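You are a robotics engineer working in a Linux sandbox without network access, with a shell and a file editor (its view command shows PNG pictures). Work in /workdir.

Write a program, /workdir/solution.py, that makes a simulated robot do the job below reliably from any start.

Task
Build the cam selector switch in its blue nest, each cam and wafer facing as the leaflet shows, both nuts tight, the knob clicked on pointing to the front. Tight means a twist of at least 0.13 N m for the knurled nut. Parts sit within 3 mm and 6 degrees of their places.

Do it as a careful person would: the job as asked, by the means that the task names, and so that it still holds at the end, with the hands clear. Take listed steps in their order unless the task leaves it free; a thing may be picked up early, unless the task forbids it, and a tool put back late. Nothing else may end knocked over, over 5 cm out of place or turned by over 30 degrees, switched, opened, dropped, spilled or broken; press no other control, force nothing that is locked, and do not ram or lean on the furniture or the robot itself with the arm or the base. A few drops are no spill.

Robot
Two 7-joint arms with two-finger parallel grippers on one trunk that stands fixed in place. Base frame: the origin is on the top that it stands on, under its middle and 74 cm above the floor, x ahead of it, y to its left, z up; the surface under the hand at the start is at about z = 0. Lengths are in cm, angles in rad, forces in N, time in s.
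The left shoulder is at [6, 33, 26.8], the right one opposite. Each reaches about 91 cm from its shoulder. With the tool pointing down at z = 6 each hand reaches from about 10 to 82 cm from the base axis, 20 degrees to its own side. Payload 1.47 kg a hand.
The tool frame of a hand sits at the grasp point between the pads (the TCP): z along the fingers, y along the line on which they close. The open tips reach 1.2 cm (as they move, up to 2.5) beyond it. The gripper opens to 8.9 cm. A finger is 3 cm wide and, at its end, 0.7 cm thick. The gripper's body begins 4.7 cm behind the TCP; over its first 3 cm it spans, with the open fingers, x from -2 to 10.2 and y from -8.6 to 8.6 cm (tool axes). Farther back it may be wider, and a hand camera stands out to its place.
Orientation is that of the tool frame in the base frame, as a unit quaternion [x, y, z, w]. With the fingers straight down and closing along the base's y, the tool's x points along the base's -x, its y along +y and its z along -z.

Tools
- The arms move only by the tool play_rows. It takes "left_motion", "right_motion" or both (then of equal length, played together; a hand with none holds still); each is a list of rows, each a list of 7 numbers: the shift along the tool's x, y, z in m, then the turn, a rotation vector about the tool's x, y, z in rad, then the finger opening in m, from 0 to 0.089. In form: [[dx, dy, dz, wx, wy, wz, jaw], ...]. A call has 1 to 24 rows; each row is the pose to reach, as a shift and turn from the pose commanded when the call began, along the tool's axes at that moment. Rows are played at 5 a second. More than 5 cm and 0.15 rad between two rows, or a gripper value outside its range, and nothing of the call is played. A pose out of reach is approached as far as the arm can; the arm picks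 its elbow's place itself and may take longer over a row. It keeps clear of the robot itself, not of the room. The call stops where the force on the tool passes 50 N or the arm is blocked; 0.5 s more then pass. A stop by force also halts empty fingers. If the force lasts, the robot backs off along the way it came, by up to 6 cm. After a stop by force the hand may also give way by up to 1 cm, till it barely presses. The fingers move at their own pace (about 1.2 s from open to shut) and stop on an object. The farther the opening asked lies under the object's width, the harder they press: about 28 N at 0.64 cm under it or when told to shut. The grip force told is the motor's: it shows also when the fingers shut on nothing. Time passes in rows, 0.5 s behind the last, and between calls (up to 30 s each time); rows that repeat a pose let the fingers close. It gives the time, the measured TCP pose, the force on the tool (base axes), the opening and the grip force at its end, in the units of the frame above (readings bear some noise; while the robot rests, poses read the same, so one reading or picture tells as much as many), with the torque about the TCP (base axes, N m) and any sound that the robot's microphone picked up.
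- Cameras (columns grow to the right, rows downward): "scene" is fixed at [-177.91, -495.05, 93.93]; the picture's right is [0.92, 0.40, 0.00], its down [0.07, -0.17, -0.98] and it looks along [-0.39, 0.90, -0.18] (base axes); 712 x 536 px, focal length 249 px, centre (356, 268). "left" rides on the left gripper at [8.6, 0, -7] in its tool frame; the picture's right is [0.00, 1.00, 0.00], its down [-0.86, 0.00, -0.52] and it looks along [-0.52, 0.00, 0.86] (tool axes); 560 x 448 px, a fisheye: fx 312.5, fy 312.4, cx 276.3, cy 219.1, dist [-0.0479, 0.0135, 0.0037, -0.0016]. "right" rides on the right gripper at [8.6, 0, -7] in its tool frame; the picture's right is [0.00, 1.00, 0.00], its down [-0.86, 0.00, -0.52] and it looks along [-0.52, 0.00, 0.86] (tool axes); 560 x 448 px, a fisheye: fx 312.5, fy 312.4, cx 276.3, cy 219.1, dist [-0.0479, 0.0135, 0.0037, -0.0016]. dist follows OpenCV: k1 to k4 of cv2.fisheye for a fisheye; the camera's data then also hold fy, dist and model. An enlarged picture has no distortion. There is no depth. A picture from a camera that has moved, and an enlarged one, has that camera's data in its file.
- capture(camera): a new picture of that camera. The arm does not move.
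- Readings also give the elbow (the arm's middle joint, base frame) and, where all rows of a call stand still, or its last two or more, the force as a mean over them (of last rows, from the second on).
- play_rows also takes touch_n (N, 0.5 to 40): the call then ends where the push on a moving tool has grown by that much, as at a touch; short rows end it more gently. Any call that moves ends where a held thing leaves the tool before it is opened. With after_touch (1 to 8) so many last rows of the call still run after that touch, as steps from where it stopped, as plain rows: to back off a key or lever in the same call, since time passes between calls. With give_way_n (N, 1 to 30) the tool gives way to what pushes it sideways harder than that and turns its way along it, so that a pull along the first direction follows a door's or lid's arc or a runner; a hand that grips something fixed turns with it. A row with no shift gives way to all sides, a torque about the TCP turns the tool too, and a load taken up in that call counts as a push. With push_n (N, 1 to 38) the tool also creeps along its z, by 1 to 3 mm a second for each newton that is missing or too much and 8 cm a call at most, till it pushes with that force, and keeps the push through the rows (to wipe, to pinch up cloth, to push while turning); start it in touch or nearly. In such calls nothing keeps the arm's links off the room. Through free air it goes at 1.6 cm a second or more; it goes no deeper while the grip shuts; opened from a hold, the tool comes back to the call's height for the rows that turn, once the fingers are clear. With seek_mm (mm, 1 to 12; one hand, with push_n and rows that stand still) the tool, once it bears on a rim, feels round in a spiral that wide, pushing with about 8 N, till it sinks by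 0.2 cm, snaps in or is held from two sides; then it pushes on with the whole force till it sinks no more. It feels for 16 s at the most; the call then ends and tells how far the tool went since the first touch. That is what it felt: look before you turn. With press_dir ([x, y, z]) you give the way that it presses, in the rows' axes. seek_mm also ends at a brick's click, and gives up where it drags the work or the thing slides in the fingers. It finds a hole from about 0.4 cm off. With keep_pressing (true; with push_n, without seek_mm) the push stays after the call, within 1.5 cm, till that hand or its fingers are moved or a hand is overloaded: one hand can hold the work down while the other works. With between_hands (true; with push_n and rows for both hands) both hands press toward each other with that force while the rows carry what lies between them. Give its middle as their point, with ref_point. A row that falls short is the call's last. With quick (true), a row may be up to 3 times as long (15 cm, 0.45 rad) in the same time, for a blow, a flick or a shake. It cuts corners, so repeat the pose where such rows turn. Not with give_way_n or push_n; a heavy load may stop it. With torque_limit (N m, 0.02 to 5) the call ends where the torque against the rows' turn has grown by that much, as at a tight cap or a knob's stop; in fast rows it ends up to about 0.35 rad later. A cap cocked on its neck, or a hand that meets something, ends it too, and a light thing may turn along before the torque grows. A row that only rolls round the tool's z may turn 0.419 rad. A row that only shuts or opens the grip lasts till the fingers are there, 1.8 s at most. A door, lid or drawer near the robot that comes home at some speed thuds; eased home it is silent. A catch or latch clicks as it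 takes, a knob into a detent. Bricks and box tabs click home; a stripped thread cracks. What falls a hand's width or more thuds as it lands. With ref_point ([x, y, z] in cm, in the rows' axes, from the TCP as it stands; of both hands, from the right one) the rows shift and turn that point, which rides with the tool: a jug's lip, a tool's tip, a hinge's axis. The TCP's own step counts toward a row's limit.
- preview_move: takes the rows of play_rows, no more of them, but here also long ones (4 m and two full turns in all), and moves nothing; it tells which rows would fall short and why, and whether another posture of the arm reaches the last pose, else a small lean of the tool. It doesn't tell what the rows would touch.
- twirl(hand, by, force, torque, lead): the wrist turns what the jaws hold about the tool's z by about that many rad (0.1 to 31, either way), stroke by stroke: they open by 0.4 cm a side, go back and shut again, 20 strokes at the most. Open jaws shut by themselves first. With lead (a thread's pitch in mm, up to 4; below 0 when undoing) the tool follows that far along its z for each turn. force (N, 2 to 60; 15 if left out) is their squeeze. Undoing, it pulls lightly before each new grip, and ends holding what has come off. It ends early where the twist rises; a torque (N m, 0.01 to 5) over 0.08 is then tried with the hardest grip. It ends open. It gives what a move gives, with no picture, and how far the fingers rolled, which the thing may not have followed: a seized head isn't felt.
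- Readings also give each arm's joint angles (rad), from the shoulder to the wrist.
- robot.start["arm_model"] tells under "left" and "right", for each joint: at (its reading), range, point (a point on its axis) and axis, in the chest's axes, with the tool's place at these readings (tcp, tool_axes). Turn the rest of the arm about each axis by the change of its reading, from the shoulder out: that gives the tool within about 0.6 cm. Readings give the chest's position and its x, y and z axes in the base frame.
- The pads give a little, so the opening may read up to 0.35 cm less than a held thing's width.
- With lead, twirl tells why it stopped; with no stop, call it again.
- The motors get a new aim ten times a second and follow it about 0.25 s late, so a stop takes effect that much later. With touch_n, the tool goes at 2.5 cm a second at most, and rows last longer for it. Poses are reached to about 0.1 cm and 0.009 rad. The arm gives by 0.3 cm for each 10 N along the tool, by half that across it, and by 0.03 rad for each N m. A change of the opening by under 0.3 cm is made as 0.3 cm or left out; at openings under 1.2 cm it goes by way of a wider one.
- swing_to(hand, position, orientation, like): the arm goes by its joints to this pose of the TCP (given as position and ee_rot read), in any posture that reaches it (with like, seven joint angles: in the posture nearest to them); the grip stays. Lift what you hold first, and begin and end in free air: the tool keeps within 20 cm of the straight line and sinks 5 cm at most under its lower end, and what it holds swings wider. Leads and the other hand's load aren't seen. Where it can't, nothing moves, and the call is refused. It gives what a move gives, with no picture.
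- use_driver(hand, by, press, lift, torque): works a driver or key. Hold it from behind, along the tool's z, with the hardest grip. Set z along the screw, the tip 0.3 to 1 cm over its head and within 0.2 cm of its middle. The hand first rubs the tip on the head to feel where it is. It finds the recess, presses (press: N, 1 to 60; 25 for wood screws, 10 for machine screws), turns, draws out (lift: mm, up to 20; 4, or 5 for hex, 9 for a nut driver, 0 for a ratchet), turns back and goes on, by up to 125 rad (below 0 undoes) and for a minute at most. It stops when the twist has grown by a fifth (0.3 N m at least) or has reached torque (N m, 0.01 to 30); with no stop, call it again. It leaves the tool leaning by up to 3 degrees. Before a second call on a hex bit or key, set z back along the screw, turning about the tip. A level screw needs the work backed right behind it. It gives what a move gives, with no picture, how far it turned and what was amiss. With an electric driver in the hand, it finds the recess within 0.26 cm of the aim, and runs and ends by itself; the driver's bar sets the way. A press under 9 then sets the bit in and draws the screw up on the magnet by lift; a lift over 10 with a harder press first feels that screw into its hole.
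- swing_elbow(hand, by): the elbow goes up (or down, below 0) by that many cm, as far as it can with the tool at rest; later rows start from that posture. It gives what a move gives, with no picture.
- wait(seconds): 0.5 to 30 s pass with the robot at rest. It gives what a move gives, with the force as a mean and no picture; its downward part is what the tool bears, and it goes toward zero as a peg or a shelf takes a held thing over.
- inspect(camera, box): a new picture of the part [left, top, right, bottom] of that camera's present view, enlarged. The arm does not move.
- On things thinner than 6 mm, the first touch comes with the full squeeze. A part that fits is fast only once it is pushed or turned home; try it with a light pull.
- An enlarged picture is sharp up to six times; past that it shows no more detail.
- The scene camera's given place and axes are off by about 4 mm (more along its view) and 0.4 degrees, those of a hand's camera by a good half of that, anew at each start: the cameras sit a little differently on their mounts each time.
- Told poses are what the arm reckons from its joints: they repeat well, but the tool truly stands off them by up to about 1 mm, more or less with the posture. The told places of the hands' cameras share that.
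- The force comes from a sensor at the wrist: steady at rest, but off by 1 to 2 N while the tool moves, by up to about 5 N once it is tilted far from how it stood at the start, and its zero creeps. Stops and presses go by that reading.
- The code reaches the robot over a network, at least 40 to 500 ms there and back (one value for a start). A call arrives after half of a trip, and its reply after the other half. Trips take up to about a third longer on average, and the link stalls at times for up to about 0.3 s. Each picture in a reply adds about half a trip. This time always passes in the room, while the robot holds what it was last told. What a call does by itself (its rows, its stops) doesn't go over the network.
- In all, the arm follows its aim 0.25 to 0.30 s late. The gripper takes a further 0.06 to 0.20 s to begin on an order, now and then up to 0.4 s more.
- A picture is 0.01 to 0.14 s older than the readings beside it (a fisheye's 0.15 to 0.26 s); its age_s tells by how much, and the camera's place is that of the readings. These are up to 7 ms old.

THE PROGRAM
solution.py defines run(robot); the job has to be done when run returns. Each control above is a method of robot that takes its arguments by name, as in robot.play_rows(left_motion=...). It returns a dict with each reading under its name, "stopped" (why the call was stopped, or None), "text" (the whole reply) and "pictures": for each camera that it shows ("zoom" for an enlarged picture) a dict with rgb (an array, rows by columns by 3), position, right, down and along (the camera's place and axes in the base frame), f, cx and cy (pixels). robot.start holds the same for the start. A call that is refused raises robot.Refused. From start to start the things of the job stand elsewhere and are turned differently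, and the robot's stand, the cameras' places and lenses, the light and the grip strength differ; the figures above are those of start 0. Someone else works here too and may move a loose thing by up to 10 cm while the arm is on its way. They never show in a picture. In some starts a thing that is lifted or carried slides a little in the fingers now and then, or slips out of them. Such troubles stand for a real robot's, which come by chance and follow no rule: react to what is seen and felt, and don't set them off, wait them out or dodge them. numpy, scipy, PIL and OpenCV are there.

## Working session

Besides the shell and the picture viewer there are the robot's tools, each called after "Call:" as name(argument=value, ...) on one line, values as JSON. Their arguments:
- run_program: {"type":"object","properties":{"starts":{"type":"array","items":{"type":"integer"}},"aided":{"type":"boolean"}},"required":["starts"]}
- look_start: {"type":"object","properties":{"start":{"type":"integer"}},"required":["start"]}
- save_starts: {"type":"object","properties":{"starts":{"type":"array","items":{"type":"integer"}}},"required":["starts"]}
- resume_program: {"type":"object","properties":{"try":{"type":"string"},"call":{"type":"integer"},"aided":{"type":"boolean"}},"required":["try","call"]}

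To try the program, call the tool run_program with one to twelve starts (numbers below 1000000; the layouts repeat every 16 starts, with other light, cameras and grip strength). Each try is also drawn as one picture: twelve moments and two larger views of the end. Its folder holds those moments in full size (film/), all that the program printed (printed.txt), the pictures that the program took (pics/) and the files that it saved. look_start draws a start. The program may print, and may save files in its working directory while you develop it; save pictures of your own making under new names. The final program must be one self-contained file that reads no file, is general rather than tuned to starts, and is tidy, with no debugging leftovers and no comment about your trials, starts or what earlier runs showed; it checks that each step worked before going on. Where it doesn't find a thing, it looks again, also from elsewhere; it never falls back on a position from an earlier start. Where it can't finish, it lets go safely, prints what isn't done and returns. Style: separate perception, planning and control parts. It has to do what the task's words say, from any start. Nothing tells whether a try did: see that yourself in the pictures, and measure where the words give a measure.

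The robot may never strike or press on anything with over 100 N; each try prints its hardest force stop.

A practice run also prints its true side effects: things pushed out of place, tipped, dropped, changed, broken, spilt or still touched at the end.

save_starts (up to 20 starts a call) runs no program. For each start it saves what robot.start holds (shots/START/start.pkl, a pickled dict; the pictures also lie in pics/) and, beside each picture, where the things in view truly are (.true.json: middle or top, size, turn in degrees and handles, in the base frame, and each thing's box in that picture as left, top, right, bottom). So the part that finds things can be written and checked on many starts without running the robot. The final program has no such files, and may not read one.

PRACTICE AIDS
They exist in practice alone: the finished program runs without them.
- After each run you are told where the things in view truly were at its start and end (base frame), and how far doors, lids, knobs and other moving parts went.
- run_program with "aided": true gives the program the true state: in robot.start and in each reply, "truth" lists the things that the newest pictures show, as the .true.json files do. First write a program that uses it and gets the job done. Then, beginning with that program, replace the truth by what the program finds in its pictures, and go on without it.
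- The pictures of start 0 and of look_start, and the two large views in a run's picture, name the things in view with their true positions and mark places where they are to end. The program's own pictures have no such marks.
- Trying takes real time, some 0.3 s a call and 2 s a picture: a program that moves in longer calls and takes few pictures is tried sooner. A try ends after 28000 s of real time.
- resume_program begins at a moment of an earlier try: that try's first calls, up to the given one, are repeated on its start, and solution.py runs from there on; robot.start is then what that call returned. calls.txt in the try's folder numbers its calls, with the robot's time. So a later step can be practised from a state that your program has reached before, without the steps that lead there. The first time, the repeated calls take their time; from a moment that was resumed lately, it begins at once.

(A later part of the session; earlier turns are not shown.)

```bash
cd /workdir; ls; ls dev dev/src; wc -l dev/src/*.py; cat dev/build.sh
```

```text
__pycache__
cases
dev
pics
runs
shots
solution.py
start0
dev:
build.sh
data.py
dbg.py
dims.py
dims_parts.py
drop.py
env.py
exp1.py
exp2.py
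exp3.py
exp4.py
exp5.py
exp5b.py
exp6.py
exp7.py
exp8.py
kin0.py
lib0.py
mont.py
rect.py
resume.py
scene0.pkl
scene1.pkl
scene10.pkl
scene11.pkl
scene12.pkl
scene13.pkl
scene14.pkl
scene15.pkl
scene2.pkl
scene3.pkl
scene4.pkl
scene5.pkl
scene6.pkl
scene7.pkl
scene8.pkl
scene9.pkl
seattilt.py
sn.py
src
src_v1
src_v2
src_v3
src_v4
src_v5
sub.py
test_carry.py
test_detect.py
test_fit.py
test_nut.py
test_plan.py
test_right.py
test_search.py
tilts.py

dev/src:
00_head.py
10_shapes.py
20_fit.py
22_detect.py
23_search.py
24_scene.py
30_kin.py
32_plan.py
40_arm.py
50_job.py
    96 dev/src/00_head.py
   227 dev/src/10_shapes.py
   197 dev/src/20_fit.py
   228 dev/src/22_detect.py
   128 dev/src/23_search.py
    94 dev/src/24_scene.py
   206 dev/src/30_kin.py
   279 dev/src/32_plan.py
   201 dev/src/40_arm.py
   534 dev/src/50_job.py
  2190 total
#!/bin/bash
# usage: build.sh [extra dev files] | build.sh final
cd /workdir
if [ "$1" = final ]; then cat dev/src/*.py | grep -v DBG > solution.py
else cat dev/src/*.py dev/dbg.py "$@" > solution.py; fi
python3 -m py_compile solution.py && wc -l solution.py
```

```bash
cd /workdir; cat dev/src/00_head.py dev/src/10_shapes.py dev/src/20_fit.py
```

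```text
"""Builds the cam selector switch in its nest with two arms and their hand cameras.

Lengths are in cm and angles in rad. A pose is a 4 x 4 matrix in the base frame.
The file has five parts: geometry, shapes, perception, planning and control.
"""
import itertools
from dataclasses import dataclass, replace

import cv2
import numpy as np
from scipy import fft, ndimage
from scipy.sparse import csgraph
from scipy.spatial import ConvexHull
from scipy.spatial.transform import Rotation

# ======================================================================================
# Geometry
# ======================================================================================


def wrap(angle):
    return (angle + np.pi) % (2 * np.pi) - np.pi


def rot_z(angle):
    c, s, o = np.cos(angle), np.sin(angle), np.zeros(np.shape(angle))
    return np.stack([c, -s, o, s, c, o, o, o, o + 1], -1).reshape(o.shape + (3, 3))


def rot_y(angle):
    c, s, o = np.cos(angle), np.sin(angle), np.zeros(np.shape(angle))
    return np.stack([c, o, s, o, o + 1, o, -s, o, c], -1).reshape(o.shape + (3, 3))


def frame(position=(0, 0, 0), rotation=np.eye(3)):
    pose = np.eye(4)
    pose[:3, :3], pose[:3, 3] = rotation, position
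    return pose


def level(x=0.0, y=0.0, z=0.0, yaw=0.0):
    return frame((x, y, z), rot_z(yaw))


def twist(six):
    """The pose given by a shift and a rotation vector."""
    return frame(six[:3], Rotation.from_rotvec(six[3:]).as_matrix())


def untwist(pose):
    return np.r_[pose[:3, 3], Rotation.from_matrix(pose[:3, :3]).as_rotvec()]


def inverse(pose):
    return frame(-pose[:3, :3].T @ pose[:3, 3], pose[:3, :3].T)


def apply(pose, points):
    return np.asarray(points, float) @ pose[:3, :3].T + pose[:3, 3]


def raised(pose, height):
    return level(z=height) @ pose


def yaw_of(pose):
    return np.arctan2(pose[1, 0] - pose[0, 1], pose[0, 0] + pose[1, 1])


def tilt_of(pose):
    return np.arccos(np.clip(pose[2, 2], -1, 1))


def flattened(pose):
    return level(*pose[:3, 3], yaw_of(pose))


def apart(a, b):
    """Level distance between two poses."""
    return np.linalg.norm(a[:2, 3] - b[:2, 3])


def unit(vectors):
    return vectors / np.maximum(np.linalg.norm(vectors, axis=-1, keepdims=True), 1e-9)


def scattered_directions(count):
    """Unit vectors spread evenly over the sphere."""
    z, angles = 1 - (2 * np.arange(count) + 1) / count, np.arange(count) * np.pi * (3 - np.sqrt(5))
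    return np.c_[np.sqrt(1 - z ** 2) * np.cos(angles), np.sqrt(1 - z ** 2) * np.sin(angles), z]


UP = np.array([0.0, 0.0, 1.0])
DOWN = frame(rotation=np.diag([-1.0, 1.0, -1.0]))  # tool pointing down, its camera toward -x


# ======================================================================================
# Shapes: the parts, the furniture and the gripper as convex solids and drawn outlines
# ======================================================================================


class Solid:
    """A convex body with its edges and the faces that meet in them."""

    def __init__(self, corners):
        corners = np.asarray(corners, float)
        hull = ConvexHull(corners)
        self.corners = corners[hull.vertices]
        self.planes = np.unique(hull.equations.round(6), axis=0)
        edges = [(*corners[np.delete(hull.simplices[i], k)], hull.equations[i, :3], hull.equations[j, :3])
                 for i, others in enumerate(hull.neighbors) for k, j in enumerate(others)
                 if i < j and hull.equations[i, :3] @ hull.equations[j, :3] < 0.9999]
        self.edges = np.array(edges)

    def distance(self, points):
        """A lower bound of the distance; below 0 inside."""
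        return (points @ self.planes[:, :3].T + self.planes[:, 3]).max(-1)

    def hides(self, points, eye, margin):
        """Whether the body, grown by the margin, stands between the points and the eye."""
        outside = points @ self.planes[:, :3].T + self.planes[:, 3] - margin
        rate = (eye - points) @ self.planes[:, :3].T
        rate = np.where(np.abs(rate) < 1e-9, 1e-9, rate)
        crossing = -outside / rate
        enters = np.where(rate < 0, crossing, 0).max(1)
        leaves = np.where(rate > 0, crossing, 1).min(1)
        return np.maximum(enters, 0) < np.minimum(leaves, 1)


def rectangle(x0, x1, y0, y1):
    return np.array([(x0, y0), (x1, y0), (x1, y1), (x0, y1)], float)


def circle(radius, x=0.0, y=0.0, sides=24):
    angles = np.arange(sides) * 2 * np.pi / sides
    return np.c_[x + radius * np.cos(angles), y + radius * np.sin(angles)]


def at_height(outline, z):
    return np.c_[outline, np.full(len(outline), z)]


def loft(*sections):
    return Solid(np.vstack([at_height(outline, z) for outline, z in sections]))


def prism(outline, z0, z1):
    return loft((outline, z0), (outline, z1))


def box(x0, x1, y0, y1, z0, z1):
    return prism(rectangle(x0, x1, y0, y1), z0, z1)


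def square(half):
    return rectangle(-half, half, -half, half)


class Shape:
    """A rigid thing: solids, marks on its upper faces and its underside, and bulk whose edges are not matched."""

    def __init__(self, solids, marks=(), bulk=(), spacing=0.15):
        self.solids = list(solids) + list(bulk)
        self.corners = np.vstack([solid.corners for solid in self.solids])
        self.low, self.high = self.corners.min(0), self.corners.max(0)
        self.radius = np.linalg.norm(self.corners[:, :2], axis=1).max()
        self.middle = (self.low + self.high) / 2
        self.extent = np.linalg.norm(self.corners - self.middle, axis=1).max()
        cloud = np.vstack([self._sample(solid.edges, spacing)[:, 0] for solid in self.solids] + [self.corners])
        self.cloud = cloud[np.unique((cloud / spacing).round(), axis=0, return_index=True)[1]]
        samples = []
        for mark in marks:
            face = UP if mark[0, 2] > 0 else -UP
            samples.append(self._sample([(a, b, face, face) for a, b in zip(mark, np.roll(mark, -1, 0))], spacing))
        for solid in solids:
            own = self._sample(solid.edges, spacing)
            for other in self.solids:
                if other is not solid:
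                    own = own[other.distance(own[:, 0]) > 0.02]
            samples.append(own)
        samples = np.concatenate(samples) if samples else np.zeros((0, 4, 3))
        self.points, self.tangents, self.faces = samples[:, 0], samples[:, 1], samples[:, 2:]
        bend = (self.faces[:, 0] * self.faces[:, 1]).sum(1)
        self.drawn = (bend < 0.75) | (bend > 0.99999)

    @staticmethod
    def _sample(edges, spacing):
        samples = []
        for a, b, first, second in edges:
            count = max(1, round(np.linalg.norm(b - a) / spacing))
            samples += [(a + (b - a) * (k + 0.5) / count, unit(b - a), first, second) for k in range(count)]
        return np.array(samples)

    def distance(self, points):
        return np.min([solid.distance(points) for solid in self.solids], axis=0)

    def hides(self, points, eye, margin):
        return np.any([solid.hides(points, eye, margin) for solid in self.solids], axis=0)

    def seen_from(self, eye, fluted=False):
        """Which edge samples show from a point given in the shape's own frame; if fluted, the facets' too."""
        facing = (self.faces * unit(eye - self.points)[:, None]).sum(2) > 0
        shown = np.flatnonzero((facing[:, 0] != facing[:, 1]) | (facing.all(1) & (self.drawn | fluted)))
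        return shown[~self.hides(self.points[shown], eye, -0.01)]


# Each part's frame lies under its axis, on its lowest face. In the finished switch x runs
# along the line of the studs to the viewer's right, and -y is the front.
STUD_X = 3.3
LAYER = 1.1
CAM_HEIGHT = 1.07
NUT_HEIGHT = 1.08
KNOB_HEIGHT = 2.0
PLATE_THICKNESS = 0.22
NEST_TOP = 1.2
DECK_TOP = 2.84
STUD_TOP = 8.5
SHAFT_TOP = 10.2
SIDES = (-1, 1)


def nest_shape():
    bolts = [(5.5 * i, 4.0 * j) for i in SIDES for j in SIDES]
    slab = rectangle(-6.5, 6.5, -5.0, 5.0)
    top = rectangle(-6.305, 6.305, -4.805, 4.805)
    walls = [box(-2.9, 2.7, -2.2, 2.2, NEST_TOP, NEST_TOP + 1.2)]
    heads = [prism(circle(0.42, x, y, 12), NEST_TOP + 0.1, NEST_TOP + 0.48) for x, y in bolts]
    return Shape([loft((slab, 0.15), (slab, NEST_TOP - 0.2), (top, NEST_TOP))],
                 [at_height(circle(0.528, x, y), NEST_TOP + 0.05) for x, y in bolts], walls + heads, 0.3)


def base_shape():
    """The bulb lies behind it, along +y."""
    deck = loft((rectangle(-4.1, 4.1, -2.2, 2.2), DECK_TOP - 0.04), (rectangle(-4.06, 4.06, -2.16, 2.16), DECK_TOP))
    shaft = loft((square(0.3), DECK_TOP), (square(0.3), SHAFT_TOP - 0.3), (square(0.155), SHAFT_TOP))
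    studs = [prism(circle(0.23, i * STUD_X), DECK_TOP, STUD_TOP - 1.2) for i in SIDES]
    threads = [loft((circle(0.25, i * STUD_X), STUD_TOP - 1.2), (circle(0.25, i * STUD_X), STUD_TOP - 0.13),
                    (circle(0.15, i * STUD_X), STUD_TOP)) for i in SIDES]
    bulb = Solid([(i * 2.92, y, z) for i in SIDES for y, z in circle(0.2, 3.7, 0.46, 12)])
    return Shape([deck, shaft, *studs, *threads, bulb], bulk=[box(-2.2, 2.2, -1.7, 1.7, 0, DECK_TOP - 0.1)])


def cam_shape():
    """The lobe points along x and bears a dot on top."""
    half = np.array([(0.5, 0.96), (1.75, 0.305), (1.826, 0.12)])
    dot = at_height(circle(0.2, 1.42, sides=12), CAM_HEIGHT + 0.01)
    return Shape([prism(circle(1.155), 0, CAM_HEIGHT), prism(np.r_[half, half * (1, -1)], 0, CAM_HEIGHT)],
                 [dot] + [at_height(square(0.335), z) for z in (0, CAM_HEIGHT)], spacing=0.08)


def wafer_shape():
    """The tabs point along -y."""
    ends = [box(i * 2.42, i * 4.1, -2.43, 2.43, 0, LAYER) for i in SIDES]
    bars = [box(-2.42, 2.42, j * 2.075, j * 2.43, 0, LAYER) for j in SIDES]
    tabs = [box(i * 2.68, i * 3.33, -3.46, -2.43, 0.53, 0.6) for i in SIDES]
    springs = [box(i * 2.15, i * 2.42, -1.45, 1.45, 0.2, 0.95) for i in SIDES]
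    holes = [at_height(circle(0.3, i * STUD_X, sides=16), z) for i in SIDES for z in (0, LAYER)]
    return Shape(ends + bars + tabs, holes, springs)


def plate_shape():
    sheet = box(-4.1, 4.1, -2.43, 2.43, 0, PLATE_THICKNESS)
    lips = [box(-2.0, 2.0, j * 2.29, j * 2.435, PLATE_THICKNESS, 0.83) for j in SIDES]
    holes = [at_height(circle(0.31, i * STUD_X, sides=16), z) for i in SIDES for z in (0, PLATE_THICKNESS)]
    bore = [at_height(circle(0.475), z) for z in (0, 1.42)]
    return Shape([sheet, prism(circle(0.675), PLATE_THICKNESS, 1.42), *lips], holes + bore)


def nut_shape():
    """A knurled rim over a narrow boss."""
    bore = [at_height(circle(0.29, sides=16), NUT_HEIGHT), at_height(circle(0.33, sides=16), 0)]
    return Shape([prism(circle(0.97), 0.27, NUT_HEIGHT), prism(circle(0.58), 0, 0.24)], bore, spacing=0.08)


def knob_shape():
    """It has twenty flutes; the pointer lies along -y."""
    flutes = [loft((circle(1.79, sides=20)[k::2], 0), (circle(1.78, sides=20)[k::2], KNOB_HEIGHT)) for k in (0, 1)]
    return Shape([*flutes, box(-0.128, 0.128, -1.865, -0.21, 0.2, 2.06)], spacing=0.1)


def stand_shape():
    """The small H-shaped stand that is bolted down beside the nest."""
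    return Shape([box(i * 2.0, i * 2.81, -1.79, 1.79, 0, 0.97) for i in SIDES] + [box(-2, 2, -0.75, 0.75, 0, 0.2)],
                 bulk=[box(-1.4, 1.4, -0.4, 0.4, 0.2, 0.65)])


def leaflet_shape():
    """An easel; its frame lies in the middle of its front edge."""
    easel = Solid([(i * 21.0, y, z) for i in SIDES for y, z in ((0, 0), (15.3, 26.5), (19.3, 0))])
    return Shape([], bulk=[easel], spacing=0.5)


SHAPES = {"nest": nest_shape(), "base": base_shape(), "cam": cam_shape(), "wafer": wafer_shape(),
          "plate": plate_shape(), "nut": nut_shape(), "knob": knob_shape(), "stand": stand_shape(),
          "leaflet": leaflet_shape(),
          "pillar": Shape([], bulk=[prism(circle(6.3), 0, 1.2), prism(circle(4.6, sides=12), 0, 30)], spacing=0.5),
          "pole": Shape([], bulk=[prism(circle(4.8), 0, 8), prism(circle(2.5, -2, sides=8), 8, 30)], spacing=0.5)}

CAMERA_MOUNT = frame((8.575, 0, -7), rot_y(-0.5435) @ rot_z(np.pi / 2))
PALM = (-2.2, 2.2, -5.2, 5.2, -12, -4.7)
CAMERA_BOX = (2.0, 10.3, -4.0, 4.0, -12, -4.7)
WRIST_BOX = (-5.0, 5.0, -7.0, 7.0, -20, -8.0)
WIDEST = 8.9


def tip_reach(opening):
    """How far the finger tips stand beyond the TCP; they move on a 5.5 cm link."""
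    return np.sqrt(5.5 ** 2 - (opening / 2 - 0.9) ** 2) - 3.0


def finger_boxes(opening):
    """The fingers and their links in the tool frame, each as x0, x1, y0, y1, z0, z1."""
    y, z = opening / 2, tip_reach(opening)
    half = [(1.5, y, y + 0.7, z - 4.3, z), (1.0, y, y + 1.35, z - 4.3, z - 1.05),
            (1.33, y, y + 1.7, z - 5.2, z - 3.9), (1.33, y + 0.5, max(y + 4.3, 6.6), z - 8.0, z - 5.2)]
    return [(-x, x, j * y0, j * y1, z0, z1) for x, y0, y1, z0, z1 in half for j in SIDES]


def gripper_shape(opening):
    """What of the gripper its camera can see."""
    return Shape([], bulk=[box(*b) for b in finger_boxes(opening) + [PALM]], spacing=9.0)


# ======================================================================================
# Perception
# ======================================================================================


class Picture:
    """A hand camera's picture with its lens, its pose and the tool that carried it."""

    def __init__(self, data, tool, opening, correction):
        self.data, self.opening = data, opening
        self.rgb = data["rgb"].astype(np.float32)
        axes = Rotation.from_matrix(np.c_[data["right"], data["down"], data["along"]]).as_matrix()
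        self.tool = frame(tool[:3, 3], axes @ CAMERA_MOUNT[:3, :3].T)
        self.told = self.tool @ CAMERA_MOUNT
        self.pose = self.told @ correction
        self.gripper = (gripper_shape(opening), self.tool)

    def pixels(self, local):
        """Where points given in the camera's frame show."""
        return lens_pixels(self.data, local)

    def project(self, points):
        return self.pixels(apply(inverse(self.pose), points))

    def holds(self, pixels, border=2):
        rows, columns = self.rgb.shape[:2]
        return ((pixels >= border) & (pixels <= np.array([columns, rows]) - 1 - border)).all(-1)

    def sample(self, pixels):
        pixels = np.asarray(pixels, np.float32)
        grid = pixels.reshape(-1, pixels.shape[-2], 2)
        colours = cv2.remap(self.rgb, grid, None, cv2.INTER_LINEAR, borderMode=cv2.BORDER_REPLICATE)
        return colours.reshape(pixels.shape[:-1] + (3,))

    def shows(self, points, others=()):
        """Which points lie in the picture, hidden neither by the gripper nor by the other things."""
        local = apply(inverse(self.pose), points)
        shown = self.holds(self.pixels(local)) & (local[:, 2] > 1)
        for (shape, pose), margin in [(self.gripper, 0.08)] + [(other, 0.03) for other in others]:
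            back = inverse(pose)
            shown[shown] = ~shape.hides(apply(back, points[shown]), apply(back, self.pose[:3, 3]), margin)
        return shown


def lens_pixels(lens, local):
    """Where points given in a camera's frame show; whole numbers are the pixels' middles."""
    across, depth = local[..., :2], local[..., 2:]
    if lens.get("model") == "fisheye":
        radius = np.maximum(np.linalg.norm(across, axis=-1, keepdims=True), 1e-9)
        angle = np.arctan2(radius, depth)
        flat = across / radius * angle * np.polyval([*lens["dist"][::-1], 1.0], angle ** 2)
    else:
        flat = across / np.maximum(depth, 1e-3)
    return flat * (lens["f"], lens.get("fy", lens["f"])) + (lens["cx"] - 0.5, lens["cy"] - 0.5)


def edge_samples(picture, shape, pose, others):
    """The shape's edge samples that show in the picture, with their pixels and unit normals there."""
    shown = shape.seen_from(apply(inverse(pose), picture.pose[:3, 3]))
    shown = shown[picture.shows(apply(pose, shape.points[shown]), others)]
    points = shape.points[shown]
    pixels = picture.project(apply(pose, points))
    along = unit(picture.project(apply(pose, points + 0.02 * shape.tangents[shown])) - pixels)
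    return points, pixels, along @ np.array([[0.0, 1.0], [-1.0, 0.0]])


def find_edges(picture, pixels, normals, reach):
    """For each sample, the offsets along its normal to the four clearest edges, and their weights."""
    steps = np.arange(-int(reach) - 6, int(reach) + 7)
    line = pixels[:, None] + steps[:, None] * normals[:, None]
    along = normals[:, None, ::-1] * (1, -1)
    profile = np.mean([picture.sample(line + k * along) for k in (-2, -1, 0, 1, 2)], axis=0)
    slope = np.linalg.norm(ndimage.gaussian_filter1d(profile, 1.2, axis=1, order=1), axis=2)
    slope /= (ndimage.uniform_filter1d(profile.mean(2), 9, axis=1) + 40) / 140
    peaks = slope * ((slope == ndimage.maximum_filter1d(slope, 3, axis=1)) & (np.abs(steps) <= reach))
    best = np.clip(np.argsort(-peaks, axis=1)[:, :4], 1, len(steps) - 2)
    before, peak, after = (np.take_along_axis(slope, best + k, 1) for k in (-1, 0, 1))
    fraction = 0.5 * (after - before) / np.maximum(2 * peak - before - after, 1e-6)
    weights = np.clip((np.take_along_axis(peaks, best, 1) - 1.8) / 10, 0, 1) ** 0.7
    return steps[best] + np.clip(fraction, -0.5, 0.5), weights


class EdgeProblem:
    """How the shapes' edges move in the pictures with the parameters, and the edges that lie near them."""

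    def __init__(self, views, place, values, spread, reach):
        self.free = np.flatnonzero(spread > 0)
        self.values, self.prior = values[self.free], np.diag(spread[self.free] ** -2.0)
        parts = [(np.zeros((0, len(self.free))), np.zeros((0, 4)), np.zeros((0, 4)), np.zeros(0))]
        for i, (picture, shape, others) in enumerate(views):
            picture.pose, pose = place(values, i)
            points, pixels, normals = edge_samples(picture, shape, pose, others)
            if len(points) < 8:
                continue
            nudged = [place(values + 1e-4 * np.eye(len(values))[k], i) for k in self.free]
            moved = np.array([picture.pixels(apply(inverse(camera) @ thing, points)) for camera, thing in nudged])
            scale = picture.data["f"] / np.linalg.norm(apply(pose, points.mean(0)) - picture.pose[:3, 3])
            parts.append((((moved - pixels) * normals).sum(2).T / 1e-4,
                          *find_edges(picture, pixels, normals, max(5.0, reach * scale)), np.full(len(points), scale)))
        self.slopes, self.offsets, self.weights, self.scales = map(np.concatenate, zip(*parts))

    def pulls(self, steps, blur):
        """How strongly each edge draws its sample, after each of these steps of the parameters."""
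        width = np.maximum(1.2, blur * self.scales)
        misfit = (self.offsets - (steps @ self.slopes.T)[..., None]) / width[:, None]
        return self.weights / (1 + misfit ** 2 / 4) ** 3, width

    def descend(self, steps, blurs):
        """Improves each step while the edges' pull narrows; returns the best one."""
        for blur in blurs:
            pulls, width = self.pulls(steps, blur)
            pulls /= (pulls.sum(2, keepdims=True) + 0.15) * (2 * width[:, None]) ** 2
            information = (pulls.sum(2)[:, None] * self.slopes.T) @ self.slopes + self.prior
            drive = (pulls * self.offsets).sum(2) @ self.slopes - self.prior @ self.values
            steps = np.linalg.solve(information, drive[..., None])[..., 0]
        ends = self.values + steps
        merit = np.log(self.pulls(steps, blurs[-1])[0].max(2) + 0.15).sum(1) / 2 - ((ends @ self.prior) * ends).sum(1)
        return steps[merit.argmax()]

    def scatter(self, distance, count):
        """No step, and random ones that move the edges by about that many cm."""
        moves = self.slopes / self.scales[:, None]
        covariance = np.linalg.inv(moves.T @ moves * len(self.free) / len(moves) / distance ** 2 + self.prior)
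        steps = np.random.default_rng(0).normal(size=(count, len(self.free))) @ np.linalg.cholesky(covariance).T
        return np.vstack([np.zeros(len(self.free)), steps, -steps])

    def share(self, step):
        near = np.abs(self.offsets - (self.slopes @ step)[:, None]) < np.maximum(2.0, 0.04 * self.scales)[:, None]
        return np.mean((near & (self.weights > 0)).any(1))


def fit_edges(views, place, spread, reach):
    """Fits parameters so that shapes lie on the edges in pictures.

    views lists (picture, shape, other things); place(parameters, i) gives the poses of view i's
    camera and shape; spread says how far each parameter is expected from 0, and reach how far (cm)
    edges may lie from the first guess. Returns the parameters and the share of the edges that was found.
    """
    spread = np.asarray(spread, float)
    values = np.zeros(len(spread))
    near = min(reach, 0.4)
    for span, blur, starts in ((reach, reach / 4, 12), (near, 0.05, 20), (near, 0.035, 20), (0.08, 0.025, 0)):
        problem = EdgeProblem(views, place, values, spread, span)
        if len(problem.slopes) < 20:
            return values, 0.0
        blurs = np.geomspace(blur, max(0.015, blur / 5), 10)
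        step = problem.descend(problem.scatter(span / 2.5, starts), blurs)
        values[problem.free] += step
    for i, view in enumerate(views):
        view[0].pose = place(values, i)[0]
    return values, problem.share(step)


@dataclass
class Fit:
    pose: np.ndarray
    share: float               # of the shape's edges, how many were found there


def fit_pose(pictures, shape, guess, spread, reach, others=(), pivot=(0, 0, 0)):
    """The pose near the guess at which the shape matches the pictures.

    spread holds three shifts along the base's axes and three turns about the shape's pivot.
    """
    centre = frame(apply(guess, pivot))

    def pose_of(six):
        return centre @ twist(six) @ inverse(centre) @ guess

    values, share = fit_edges([(picture, shape, others) for picture in pictures],
                              lambda six, i: (pictures[i].pose, pose_of(six)), spread, reach)
    return Fit(pose_of(values), share)


def fit_group(picture, group, others, spread, reach, pivot):
    """Like fit_pose, for shapes and poses that move as one; the pose is that of the first."""
    def change(six):
        return frame(pivot) @ twist(six) @ frame(-pivot)

    views = [(picture, shape, others + group[:i] + group[i + 1:]) for i, (shape, _) in enumerate(group)]
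    values, share = fit_edges(views, lambda six, i: (picture.pose, change(six) @ group[i][1]), spread, reach)
    return Fit(change(values) @ group[0][1], share)


def fit_camera(high, low, nest):
    """From views of the nest with the tool rolled, at two heights: the camera's correction, and the nest."""
    pictures = high + low

    def place(values, i):
        drift = level(*values[12:]) if i < len(high) else level()
        return pictures[i].told @ twist(values[:6]), drift @ nest @ twist(values[6:12])

    spread = [0.35] * 3 + [0.008] * 3 + [1.0, 1.0, 0, 0.008, 0.008, 0.1] + [0.1] * 3
    values, share = fit_edges([(picture, SHAPES["nest"], ()) for picture in pictures], place, spread, 0.8)
    return twist(values[:6]), Fit(flattened(place(values, len(high))[1]), share)
```

```bash
cd /workdir; cat dev/src/22_detect.py dev/src/23_search.py dev/src/24_scene.py
```

```text
def edge_directions(rgb):
    """Edge normals, rows being the first axis, as complex numbers of twice their angle; of length 1 where clear."""
    smooth = cv2.GaussianBlur(np.log(rgb + 25), (0, 0), 1.0)
    dx, dy = (cv2.Sobel(smooth, cv2.CV_32F, *order, scale=1 / 8) for order in ((0, 1), (1, 0)))
    xx, yy, xy = (dx * dx).sum(2), (dy * dy).sum(2), (dx * dy).sum(2)
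    return (xx - yy + 2j * xy) / (xx + yy + 0.045 ** 2)


def outline_scores(spectrum, cells, tangents, weights):
    """How well an outline lies on the edges with that spectrum, for each cell as its origin."""
    kernel = np.zeros(spectrum.shape, np.complex64)
    np.add.at(kernel, tuple(np.rint(cells).astype(int).T), -weights * tangents ** 2)
    return fft.ifft2(spectrum * fft.fft2(kernel).conj()).real


def tints(colours):
    """Redness, blueness and brightness."""
    return np.log(colours + 12) @ np.array([[1, -1, 0], [0, -1, 1], [1 / 3] * 3]).T


class Map:
    """Pictures laid over one another on a level plane; edges at that height reinforce each other."""

    def __init__(self, pictures, height, area, others=(), scale=8.0):
        self.origin, self.scale = np.array([area[0], area[2]], float), scale
        rows, columns = (int(np.ceil((area[k + 1] - area[k]) * scale / 4)) for k in (0, 2))
        coarse = (np.moveaxis(np.mgrid[:rows, :columns], 0, -1) * 4 + 1.5) / scale + self.origin
        points = at_height(coarse.reshape(-1, 2), height)
        size = (columns * 4, rows * 4)
        edges, colours = np.zeros(size[::-1], np.complex64), np.zeros(size[::-1] + (3,), np.float32)
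        total = np.full(size[::-1], 1e-6, np.float32)
        for picture in pictures:
            rays = picture.pose[:3, 3] - points
            detail = picture.data["f"] * rays[:, 2] / (rays ** 2).sum(1)
            weight = (np.minimum(detail / 10, 1) ** 3 * picture.shows(points, others)).reshape(rows, columns)
            weight = cv2.resize(cv2.erode(weight.astype(np.float32), np.ones((3, 3))), size)
            if weight.max() < 0.02:
                continue
            flat = picture.sample(cv2.resize(picture.project(points).reshape(rows, columns, 2), size))
            edges += weight * edge_directions(flat)
            colours += weight[..., None] * flat
            total += weight
        self.edges, self.colours, self.seen = edges / (total + 0.02), colours / total[..., None], total > 0.02

    def tint(self, pose, spots):
        """The tint at spots on a thing, less that of the bench round it."""
        def median(outline):
            cells = np.rint((apply(pose, at_height(outline, 0))[:, :2] - self.origin) * self.scale).astype(int)
            cells = tuple(np.clip(cells, 0, np.array(self.seen.shape) - 1).T)
            colours = self.colours[cells][self.seen[cells]] if self.seen[cells].any() else np.zeros((1, 3))
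            return np.median(tints(colours), axis=0)

        reach = np.linalg.norm(spots, axis=1).max()
        return median(spots) - median(np.r_[circle(reach + 1.5), circle(reach + 2.5), circle(reach + 3.5)])

    def match(self, points, tangents, weights, yaws, spacing):
        """Where an outline shows: its score and level pose at each peak; the best come first."""
        pad = int(np.linalg.norm(points, axis=1).max() * self.scale) + 2
        rows, columns = self.edges.shape
        size = [cv2.getOptimalDFTSize(n + pad) for n in (rows, columns)]
        spectrum = fft.fft2(self.edges, size)
        best, best_yaw = np.full((rows, columns), -np.inf, np.float32), np.zeros((rows, columns), np.float32)
        for yaw in yaws:
            cells = points @ rot_z(yaw)[:2, :2].T * self.scale
            score = outline_scores(spectrum, cells, tangents * np.exp(1j * yaw), weights)[:rows, :columns]
            best_yaw[score > best] = yaw
            best = np.maximum(best, score)
        tops = np.argwhere((best == ndimage.maximum_filter(best, int(2 * spacing * self.scale) + 1)) & (best > 0.1))
        peaks = [(best[tuple(c)], level(*(self.origin + c / self.scale), 0, best_yaw[tuple(c)])) for c in tops]
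        return sorted(peaks, key=lambda peak: -peak[0])


@dataclass
class Look:
    """How a kind of thing is told from above."""
    top: float                 # the height of its upper outline
    period: float              # the turn after which that outline repeats; 0 if it is round
    spots: np.ndarray          # places on it that have its colour
    turns: int = 1             # how many yaws the outline leaves open


ENDS = np.array([(i * x, y) for i in SIDES for x in (2.75, 3.75) for y in (-1.6, -0.8, 0.8, 1.6)])
LOOKS = {"nest": Look(NEST_TOP, np.pi, circle(3.8)), "stand": Look(0.97, np.pi, ENDS[[1, 2, 9, 10]] * (0.87, 1)),
         "base": Look(DECK_TOP, np.pi, ENDS, 2), "wafer": Look(LAYER, np.pi, ENDS, 2),
         "plate": Look(PLATE_THICKNESS, np.pi, ENDS), "cam": Look(CAM_HEIGHT, 2 * np.pi, circle(0.8)),
         "knob": Look(KNOB_HEIGHT, 0, circle(1.2), 40), "nut": Look(NUT_HEIGHT, 0, circle(0.65))}

# By name: the kind, how many there are, and the tint against the bench with its usual scatter.
METAL = ((0.11, 0.2, 0.55), (0.15, 0.2, 0.35))
CATALOGUE = {"nest": ("nest", 1, ((-0.3, 0.6, 0.4), (0.25, 0.3, 0.4))),
             "wafer": ("wafer", 4, ((0.34, 0.07, -0.1), (0.15, 0.2, 0.3))),
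             "base": ("base", 1, METAL), "plate": ("plate", 1, METAL), "stand": ("stand", 1, METAL),
             "red cam": ("cam", 1, ((1.15, 0.08, 0.1), (0.4, 0.3, 0.4))),
             "yellow cam": ("cam", 1, ((0.18, -0.7, 0.45), (0.18, 0.4, 0.35))),
             "blue cam": ("cam", 1, ((-0.32, 0.8, 0.25), (0.25, 0.35, 0.4))),
             "green cam": ("cam", 1, ((-0.62, -0.34, 0.16), (0.25, 0.25, 0.4))),
             "knob": ("knob", 1, ((0.15, 0.19, -0.29), (0.18, 0.2, 0.35))),
             "nut": ("nut", 2, ((0.18, -0.25, 0.45), (0.18, 0.3, 0.3)))}
TALL = ("leaflet", "pillar", "pole")
BENCH = (0, 62, -76, 76)


@dataclass(eq=False)
class Thing:
    name: str
    kind: str
    pose: np.ndarray

    @property
    def shape(self):
        return SHAPES[self.kind]


def name_by_tint(kind, tint):
    """The name of that kind which suits the tint best, and its squared misfit."""
    misfits = {name: (((tint - usual) / scatter) ** 2).sum()
               for name, (own_kind, _, (usual, scatter)) in CATALOGUE.items() if own_kind == kind}
    return min(misfits.items(), key=lambda item: item[1])


def bodies(things, near=None, reach=np.inf):
    """Shapes and poses of the things, or of those within reach of a pose."""
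    return [(thing.shape, thing.pose) for thing in things
            if near is None or apart(thing.pose, near) < reach + thing.shape.radius]


def clearest(pictures, shape, pose, others, count=3):
    """The pictures that show the shape best."""
    points = apply(pose, shape.points[::max(1, len(shape.points) // 30)])
    worth = [p.shows(points, others).mean() ** 2 * p.data["f"] / np.linalg.norm(p.pose[:3, 3] - pose[:3, 3])
             for p in pictures]
    return [pictures[i] for i in np.argsort(worth)[::-1][:count] if worth[i] > 0.4 * max(worth)]


def edge_support(pictures, shape, pose, others):
    """How many of the shape's edge samples lie on edges in the pictures, less a third of them all."""
    support = 0.0
    for picture in pictures:
        _, pixels, normals = edge_samples(picture, shape, pose, others)
        if len(pixels):
            width = max(1.5, 0.08 * picture.data["f"] / np.linalg.norm(picture.pose[:3, 3] - pose[:3, 3]))
            offsets, weights = find_edges(picture, pixels, normals, 2 * width)
            support += ((weights * np.exp(-(offsets / width) ** 2)).max(1) - 1 / 3).sum()
    return support


def best_turn(pictures, shape, pose, count, others=()):
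    """Of so many yaws round the circle, the pose with the one that the pictures bear out best."""
    poses = [pose @ level(yaw=2 * np.pi * k / count) for k in range(count)]
    return max(poses, key=lambda turned: edge_support(pictures, shape, turned, others)) if count > 1 else pose


def overlap(thing, other):
    """Whether one of the things reaches over the middle of the other."""
    def covers(a, b):
        middle = apply(inverse(a.pose), b.pose[:3, 3])[:2]
        return (middle > a.shape.low[:2] - 0.3).all() and (middle < a.shape.high[:2] + 0.3).all()

    return covers(thing, other) or covers(other, thing)


def find_leaflet(pictures):
    """The leaflet's easel, by its straight front edge and the ends of that."""
    along = np.arange(-26, 26.01, 0.125)
    weights = np.where(np.abs(along) <= 21, 1.0, -1.0) / (42 * 8)
    chart = Map(pictures, 0.1, (30, 66, -60, 60))
    peaks = chart.match(np.c_[along, 0 * along], np.ones(len(along)), weights, np.arange(-2.1, -1.04, 0.008), 3)
    spots = np.array([(x, y) for x in np.linspace(-19, 19, 20) for y in (0.5, 1.0)])
    for score, pose in peaks:
        if score > 0.3 and (chart.tint(pose, spots) - chart.tint(pose, -spots))[2] > 0.25:
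            return Thing("leaflet", "leaflet", pose)
    return None


class Finder:
    """Finds things on the bench by their outlines and colours, and confirms them by their edges."""

    def __init__(self, pictures, area, known):
        self.pictures, self.area, self.known = pictures, area, list(known)
        self.screens = bodies(thing for thing in known if thing.kind in TALL)
        self.maps, self.peaks = {}, {}

    def _map(self, height):
        key = round(height * 2)
        if key not in self.maps:
            self.maps[key] = Map(self.pictures, height, self.area, self.screens)
        return self.maps[key]

    def _candidates(self, name):
        """Places with the outline and the colour of that thing, with their scores; the best come first."""
        kind = CATALOGUE[name][0]
        shape, look = SHAPES[kind], LOOKS[kind]
        chart = self._map(look.top)
        if kind not in self.peaks:
            top = shape.drawn & (np.abs(shape.points[:, 2] - look.top) < 0.03) & (np.abs(shape.tangents[:, 2]) < 0.01)
            yaws = np.arange(0, look.period, min(0.3 / shape.radius, 0.17)) if look.period else [0.0]
            peaks = chart.match(shape.points[top, :2], shape.tangents[top, :2] @ (1, 1j), 1 / top.sum(),
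                                yaws, 0.5 * shape.radius)[:40]
            self.peaks[kind] = [(score, pose, *name_by_tint(kind, chart.tint(pose, look.spots)))
                                for score, pose in peaks]
        rated = [(score - 0.04 * misfit, pose) for score, pose, named, misfit in self.peaks[kind] if named == name]
        return sorted(rated, key=lambda candidate: -candidate[0])

    def _confirm(self, thing):
        others = bodies(self.known, thing.pose, 25)
        pictures = clearest(self.pictures, thing.shape, thing.pose, others)
        if not pictures:
            return 0.0
        fit = fit_lying(pictures, thing, others)
        thing.pose = fit.pose
        return fit.share

    def find(self, name, count):
        """Up to so many things of that name which are none of the known ones."""
        found = []
        for score, pose in self._candidates(name):
            if len(found) >= count or score < 0.15:
                break
            thing = Thing(name, CATALOGUE[name][0], pose)
            if not any(overlap(thing, other) for other in self.known):
                share = self._confirm(thing)
                log('   candidate', name, '%.2f %.2f' % (score, share), show(thing.pose))  # DBG
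                if share > 0.6:
                    found.append(thing)
                    self.known.append(thing)
        return found


def odd_spots(pictures, area, things, name):
    """Patches of the named part's colour on the bench, besides the known things, as pairs of a score and a pose."""
    chart = Map(pictures, 0, area, bodies(things), scale=4.0)
    tint, seen = tints(chart.colours), chart.seen[..., None].astype(float)

    def blurred(values, width):
        return ndimage.gaussian_filter(values * seen, (width * chart.scale, width * chart.scale, 0))

    kind, _, (usual, scatter) = CATALOGUE[name]
    contrast, radius = tint - blurred(tint, 4) / (blurred(1, 4) + 1e-9), SHAPES[kind].radius
    unusual = np.clip(((contrast / (0.04, 0.05, 0.15)) ** 2).sum(2, keepdims=True) / 12 - 0.4, 0, 1)
    alike = np.exp(-(((contrast - usual) / scatter) ** 2).sum(2, keepdims=True) / 12)
    score = blurred(unusual * alike, 0.35 * radius)[..., 0]
    spots = []
    for cell in np.argwhere((score == ndimage.maximum_filter(score, int(4 * radius * chart.scale))) & (score > 0.05)):
        ring = circle((radius + 3) * chart.scale, *cell, sides=60)
        patch = score[tuple(cell)] - ndimage.map_coordinates(score, ring.T, order=1, mode="nearest").max()
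        if patch > 0.4 * score[tuple(cell)]:
            spots.append((patch, level(*(chart.origin + cell / chart.scale))))
    return spots


class Silhouette:
    """The edges of a picture round a point, without those of the known things, blurred for a coarse match."""

    def __init__(self, picture, centre, reach, cell, others):
        self.picture, self.centre = picture, centre
        self.scale = np.linalg.norm(centre - picture.pose[:3, 3]) / picture.data["f"] / cell
        self.size = cv2.getOptimalDFTSize(int(2.2 * reach / cell))
        self.corner = picture.project(centre) - self.size / 2 / self.scale
        fine = 3 * self.scale
        smooth = cv2.GaussianBlur(picture.rgb, (0, 0), max(0.1, 0.4 / fine))
        cut = np.c_[fine * np.eye(2), 1 - fine * self.corner]
        edges = edge_directions(cv2.warpAffine(smooth, cut, (3 * self.size,) * 2, borderMode=cv2.BORDER_REPLICATE))
        known = np.zeros(edges.shape, np.uint8)
        for i, (shape, pose) in enumerate(others):
            for pixel in edge_samples(picture, shape, pose, others[:i] + others[i + 1:])[1]:
                cv2.circle(known, tuple(np.rint((pixel - self.corner) * fine + 1).astype(int)), int(0.45 / cell), 1, -1)
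        edges = ndimage.gaussian_filter(edges * (1 - known), 3.0)[1::3, 1::3]
        self.spectrum = fft.fft2(edges.astype(np.complex64))

    def cells(self, points):
        return ((self.picture.project(points) - self.corner) * self.scale)[..., ::-1]

    def scores(self, points, tangents):
        """For an outline given round the centre: its score at each cell to which the centre may be shifted."""
        cells = self.cells(self.centre + points)
        along = unit(self.cells(self.centre + points + 0.02 * tangents) - cells)
        return outline_scores(self.spectrum, cells - self.cells(self.centre), along @ (1, 1j), 1 / len(points))


def rough_poses(pictures, kind, centre, reach, others):
    """For turns of a part all round, the place within reach of a point where it matches best; the best come first."""
    shape = SHAPES[kind]
    cell = 0.06 + 0.05 * shape.extent
    views = [Silhouette(picture, centre, np.linalg.norm(reach) + shape.extent, cell, others) for picture in pictures]
    places = centre + np.mgrid[tuple(slice(-one, one + 0.01, cell) for one in reach)].reshape(3, -1).T
    places = places[places[:, 2] > 0]
    lookups = [tuple(np.clip(np.rint(view.cells(places)).astype(int), 0, view.size - 1).T) for view in views]
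    directions = scattered_directions(170)
    outlines = [shape.seen_from(shape.middle + 25 * direction, kind in ("nut", "knob")) for direction in directions]
    rated = []
    for up in directions:
        tipped = Rotation.align_vectors([UP], [up])[0].as_matrix()
        clear = places[:, 2] > -((shape.corners - shape.middle) @ up).min() - 1.5 * cell
        for turn in rot_z(np.arange(24) * np.pi / 12) @ tipped if clear.any() else ():
            total = 0.0
            for view, lookup in zip(views, lookups):
                shown = outlines[(directions @ ((view.picture.pose[:3, 3] - centre) @ turn)).argmax()]
                points, tangents = shape.points[shown] - shape.middle, shape.tangents[shown]
                total += view.scores(points @ turn.T, tangents @ turn.T)[lookup]
            best = (total * clear).argmax()
            rated.append((total[best], frame(places[best], turn) @ frame(-shape.middle)))
    return [pose for _, pose in sorted(rated, key=lambda pair: -pair[0])]


def sunk(shape, pose, others):
    """How deep the shape would stand in the bench or in other things."""
    points = apply(pose, shape.cloud)
    return -min([points[:, 2].min()] + [other.distance(apply(inverse(place), points)).min() for other, place in others])


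def turned_over(shape, pose, axis):
    """The pose after half a turn about that axis of the shape, at half its height."""
    middle = frame(shape.middle * UP)
    return pose @ middle @ twist(np.pi * np.eye(6)[3 + axis]) @ inverse(middle)


def search_pose(pictures, kind, centre, reach, others):
    """The pose of a part that may lie any way up within reach of a point, or None."""
    shape = SHAPES[kind]

    def fitted(guess, shift, turn):
        return fit_pose(pictures, shape, guess, [shift] * 3 + [turn] * 3, 2 * shift, others, shape.middle)

    def support(pose):
        return edge_support(pictures, shape, pose, others) if sunk(shape, pose, others) < 0.25 else -np.inf

    rough, guesses = 0.12 + 0.07 * shape.extent, []
    for pose in rough_poses(pictures, kind, centre, reach, others)[:300]:
        outline = apply(pose, shape.cloud[::10])
        known = any(shape.distance(apply(inverse(guess), outline)).max() < rough for guess in guesses)
        if len(guesses) < 10 and not known and sunk(shape, pose, others) < 1.5 * rough:
            guesses.append(pose)
    if not guesses:
        return None
    best = max((fitted(guess, rough, 0.15) for guess in guesses), key=lambda fit: support(fit.pose))
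    twins = [fitted(turned_over(shape, best.pose, axis), 0.2, 0.05) for axis in range(3)]
    log('  twins', [(float(round(fit.share, 2)), float(round(support(fit.pose), 0))) for fit in [best, *twins]])  # DBG
    best = max([best, *twins], key=lambda fit: support(fit.pose))
    for p in pictures: snap('examine', p, [(shape, best.pose)], others)  # DBG
    if best.share < 0.72 or support(best.pose) < 90:
        return None
    if kind == "cam":          # only its dot tells its faces apart
        log('  dot', support(best.pose) - support(turned_over(shape, best.pose, 0)))  # DBG
        return max(best.pose, turned_over(shape, best.pose, 0), key=support)
    if kind == "wafer":        # its faces are alike
        return min(best.pose, turned_over(shape, best.pose, 1), key=tilt_of)
    return best_turn(pictures, shape, best.pose, LOOKS[kind].turns, others)


def tint_of(pictures, thing, others):
    """The tint of a thing, from points a little inside its outline."""
    points = apply(thing.pose, thing.shape.middle + 0.7 * (thing.shape.cloud - thing.shape.middle))
    colours = [picture.sample(picture.project(points))[picture.shows(points, others)] for picture in pictures]
    return np.median(tints(np.vstack(colours)), axis=0)


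def fit_lying(pictures, thing, others):
    """A close fit of a loose thing: flat on the bench or, if that matches less well, resting on something."""
    if tilt_of(thing.pose) > 0.3 or thing.pose[2, 3] > 2:
        spread = (0.3, 0.3, 0.02, 0.015, 0.015, 0.08)
        return fit_pose(pictures, thing.shape, thing.pose, spread, 0.5, others, thing.shape.middle)
    look = LOOKS[thing.kind]
    turn = 0.15 * bool(look.period or look.turns > 1)
    flat = level(*thing.pose[:2, 3], 0, yaw_of(thing.pose))
    fit = fit_pose(pictures, thing.shape, flat, (0.5, 0.5, 0.03, 0, 0, turn), 0.7, others)
    if fit.share < 0.9:
        propped = max((fit_pose(pictures, thing.shape, guess, (0.5, 0.5, 0.4, 0.1, 0.1, turn), 0.7, others)
                       for guess in (thing.pose, raised(flat, NEST_TOP))), key=lambda fit: fit.share)
        if propped.share > fit.share + 0.08:
            fit = propped
    turned = best_turn(pictures, thing.shape, fit.pose, look.turns, others)
    if abs(wrap(yaw_of(turned) - yaw_of(fit.pose))) > 0.1:
        fit = fit_pose(pictures, thing.shape, turned, (0.1, 0.1, 0.06, 0, 0, turn), 0.3, others)
    return fit


def fit_held(picture, thing, hold, others):
    """A fit of the thing in the fingers; hold is the tool's pose in its frame as last known."""
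    pivot = apply(hold, (0, 0, tip_reach(picture.opening) - 0.4))
    turn = 0.08 * (thing.kind != "nut")
    guess = picture.tool @ inverse(hold)
    fit = fit_pose([picture], thing.shape, guess, (0.15, 0.15, 0.1, 0.02, 0.02, turn), 0.4, others, pivot)
    if fit.share < 0.85:
        slid = fit_pose([picture], thing.shape, guess, (0.5, 0.5, 0.4, 0.15, 0.15, 2 * turn), 1.0, others, pivot)
        if slid.share > fit.share + 0.08:
            return slid
    return fit


class Scene:
    """What stands where: the fixed things, the loose parts, and the parts that are built in."""

    def __init__(self, shoulders):
        self.fixed = [Thing("pillar", "pillar", level(*place[:2])) for place in shoulders]
        self.fixed.append(Thing("pole", "pole", level()))
        self.loose, self.built = [], []

    @property
    def things(self):
        return self.fixed + self.loose + self.built

    def named(self, name):
        return [thing for thing in self.things if thing.name == name]

    def besides(self, *things):
        return [thing for thing in self.things if thing not in things]

    def find_furniture(self, pictures):
        """Adds the leaflet and the nest, whose front is the long side that faces the robot."""
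        if not self.named("leaflet"):
            self.fixed += filter(None, [find_leaflet(pictures)])
        if not self.named("nest"):
            for nest in Finder(pictures, BENCH, self.things).find("nest", 1):
                facing = np.cos(yaw_of(nest.pose) + np.pi / 2) > 0
                nest.pose = level(*nest.pose[:2, 3], 0, yaw_of(nest.pose) + np.pi * (not facing))
                self.fixed.append(nest)
        return bool(self.named("leaflet") and self.named("nest"))

    def _is_gone(self, thing, pictures):
        """Whether the pictures show the thing's place without it."""
        others = bodies(self.besides(thing), thing.pose, 25)
        corners = apply(thing.pose, thing.shape.corners)
        clear = [picture for picture in pictures if picture.shows(corners, others).mean() > 0.7
                 and apart(picture.pose, thing.pose) < 30]
        if not clear:
            return False
        fit = fit_lying(clearest(clear, thing.shape, thing.pose, others), thing, others)
        log('   still there', thing.name, show(thing.pose), '%.2f' % fit.share)  # DBG
        if fit.share > 0.65 and apart(fit.pose, thing.pose) > 0.25:
            thing.pose = fit.pose
        return fit.share <= 0.65

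    def find_parts(self, pictures, area=BENCH):
        """Drops the parts that have left their places, and finds missing ones that stand upright in the area."""
        self.loose = [thing for thing in self.loose if not self._is_gone(thing, pictures)]
        finder, found = Finder(pictures, area, self.things), []
        for name, (_, count, _) in CATALOGUE.items():
            if len(self.named(name)) < count:
                found += finder.find(name, count - len(self.named(name)))
        for thing in found:
            (self.fixed if thing.name == "stand" else self.loose).append(thing)
        return found

    def move_anchor(self, anchor, pose):
        """Takes a new measurement of the empty nest, or of the base for all that is built on it."""
        change = pose @ inverse(anchor.pose)
        for thing in self.built or [anchor]:
            thing.pose = change @ thing.pose
```

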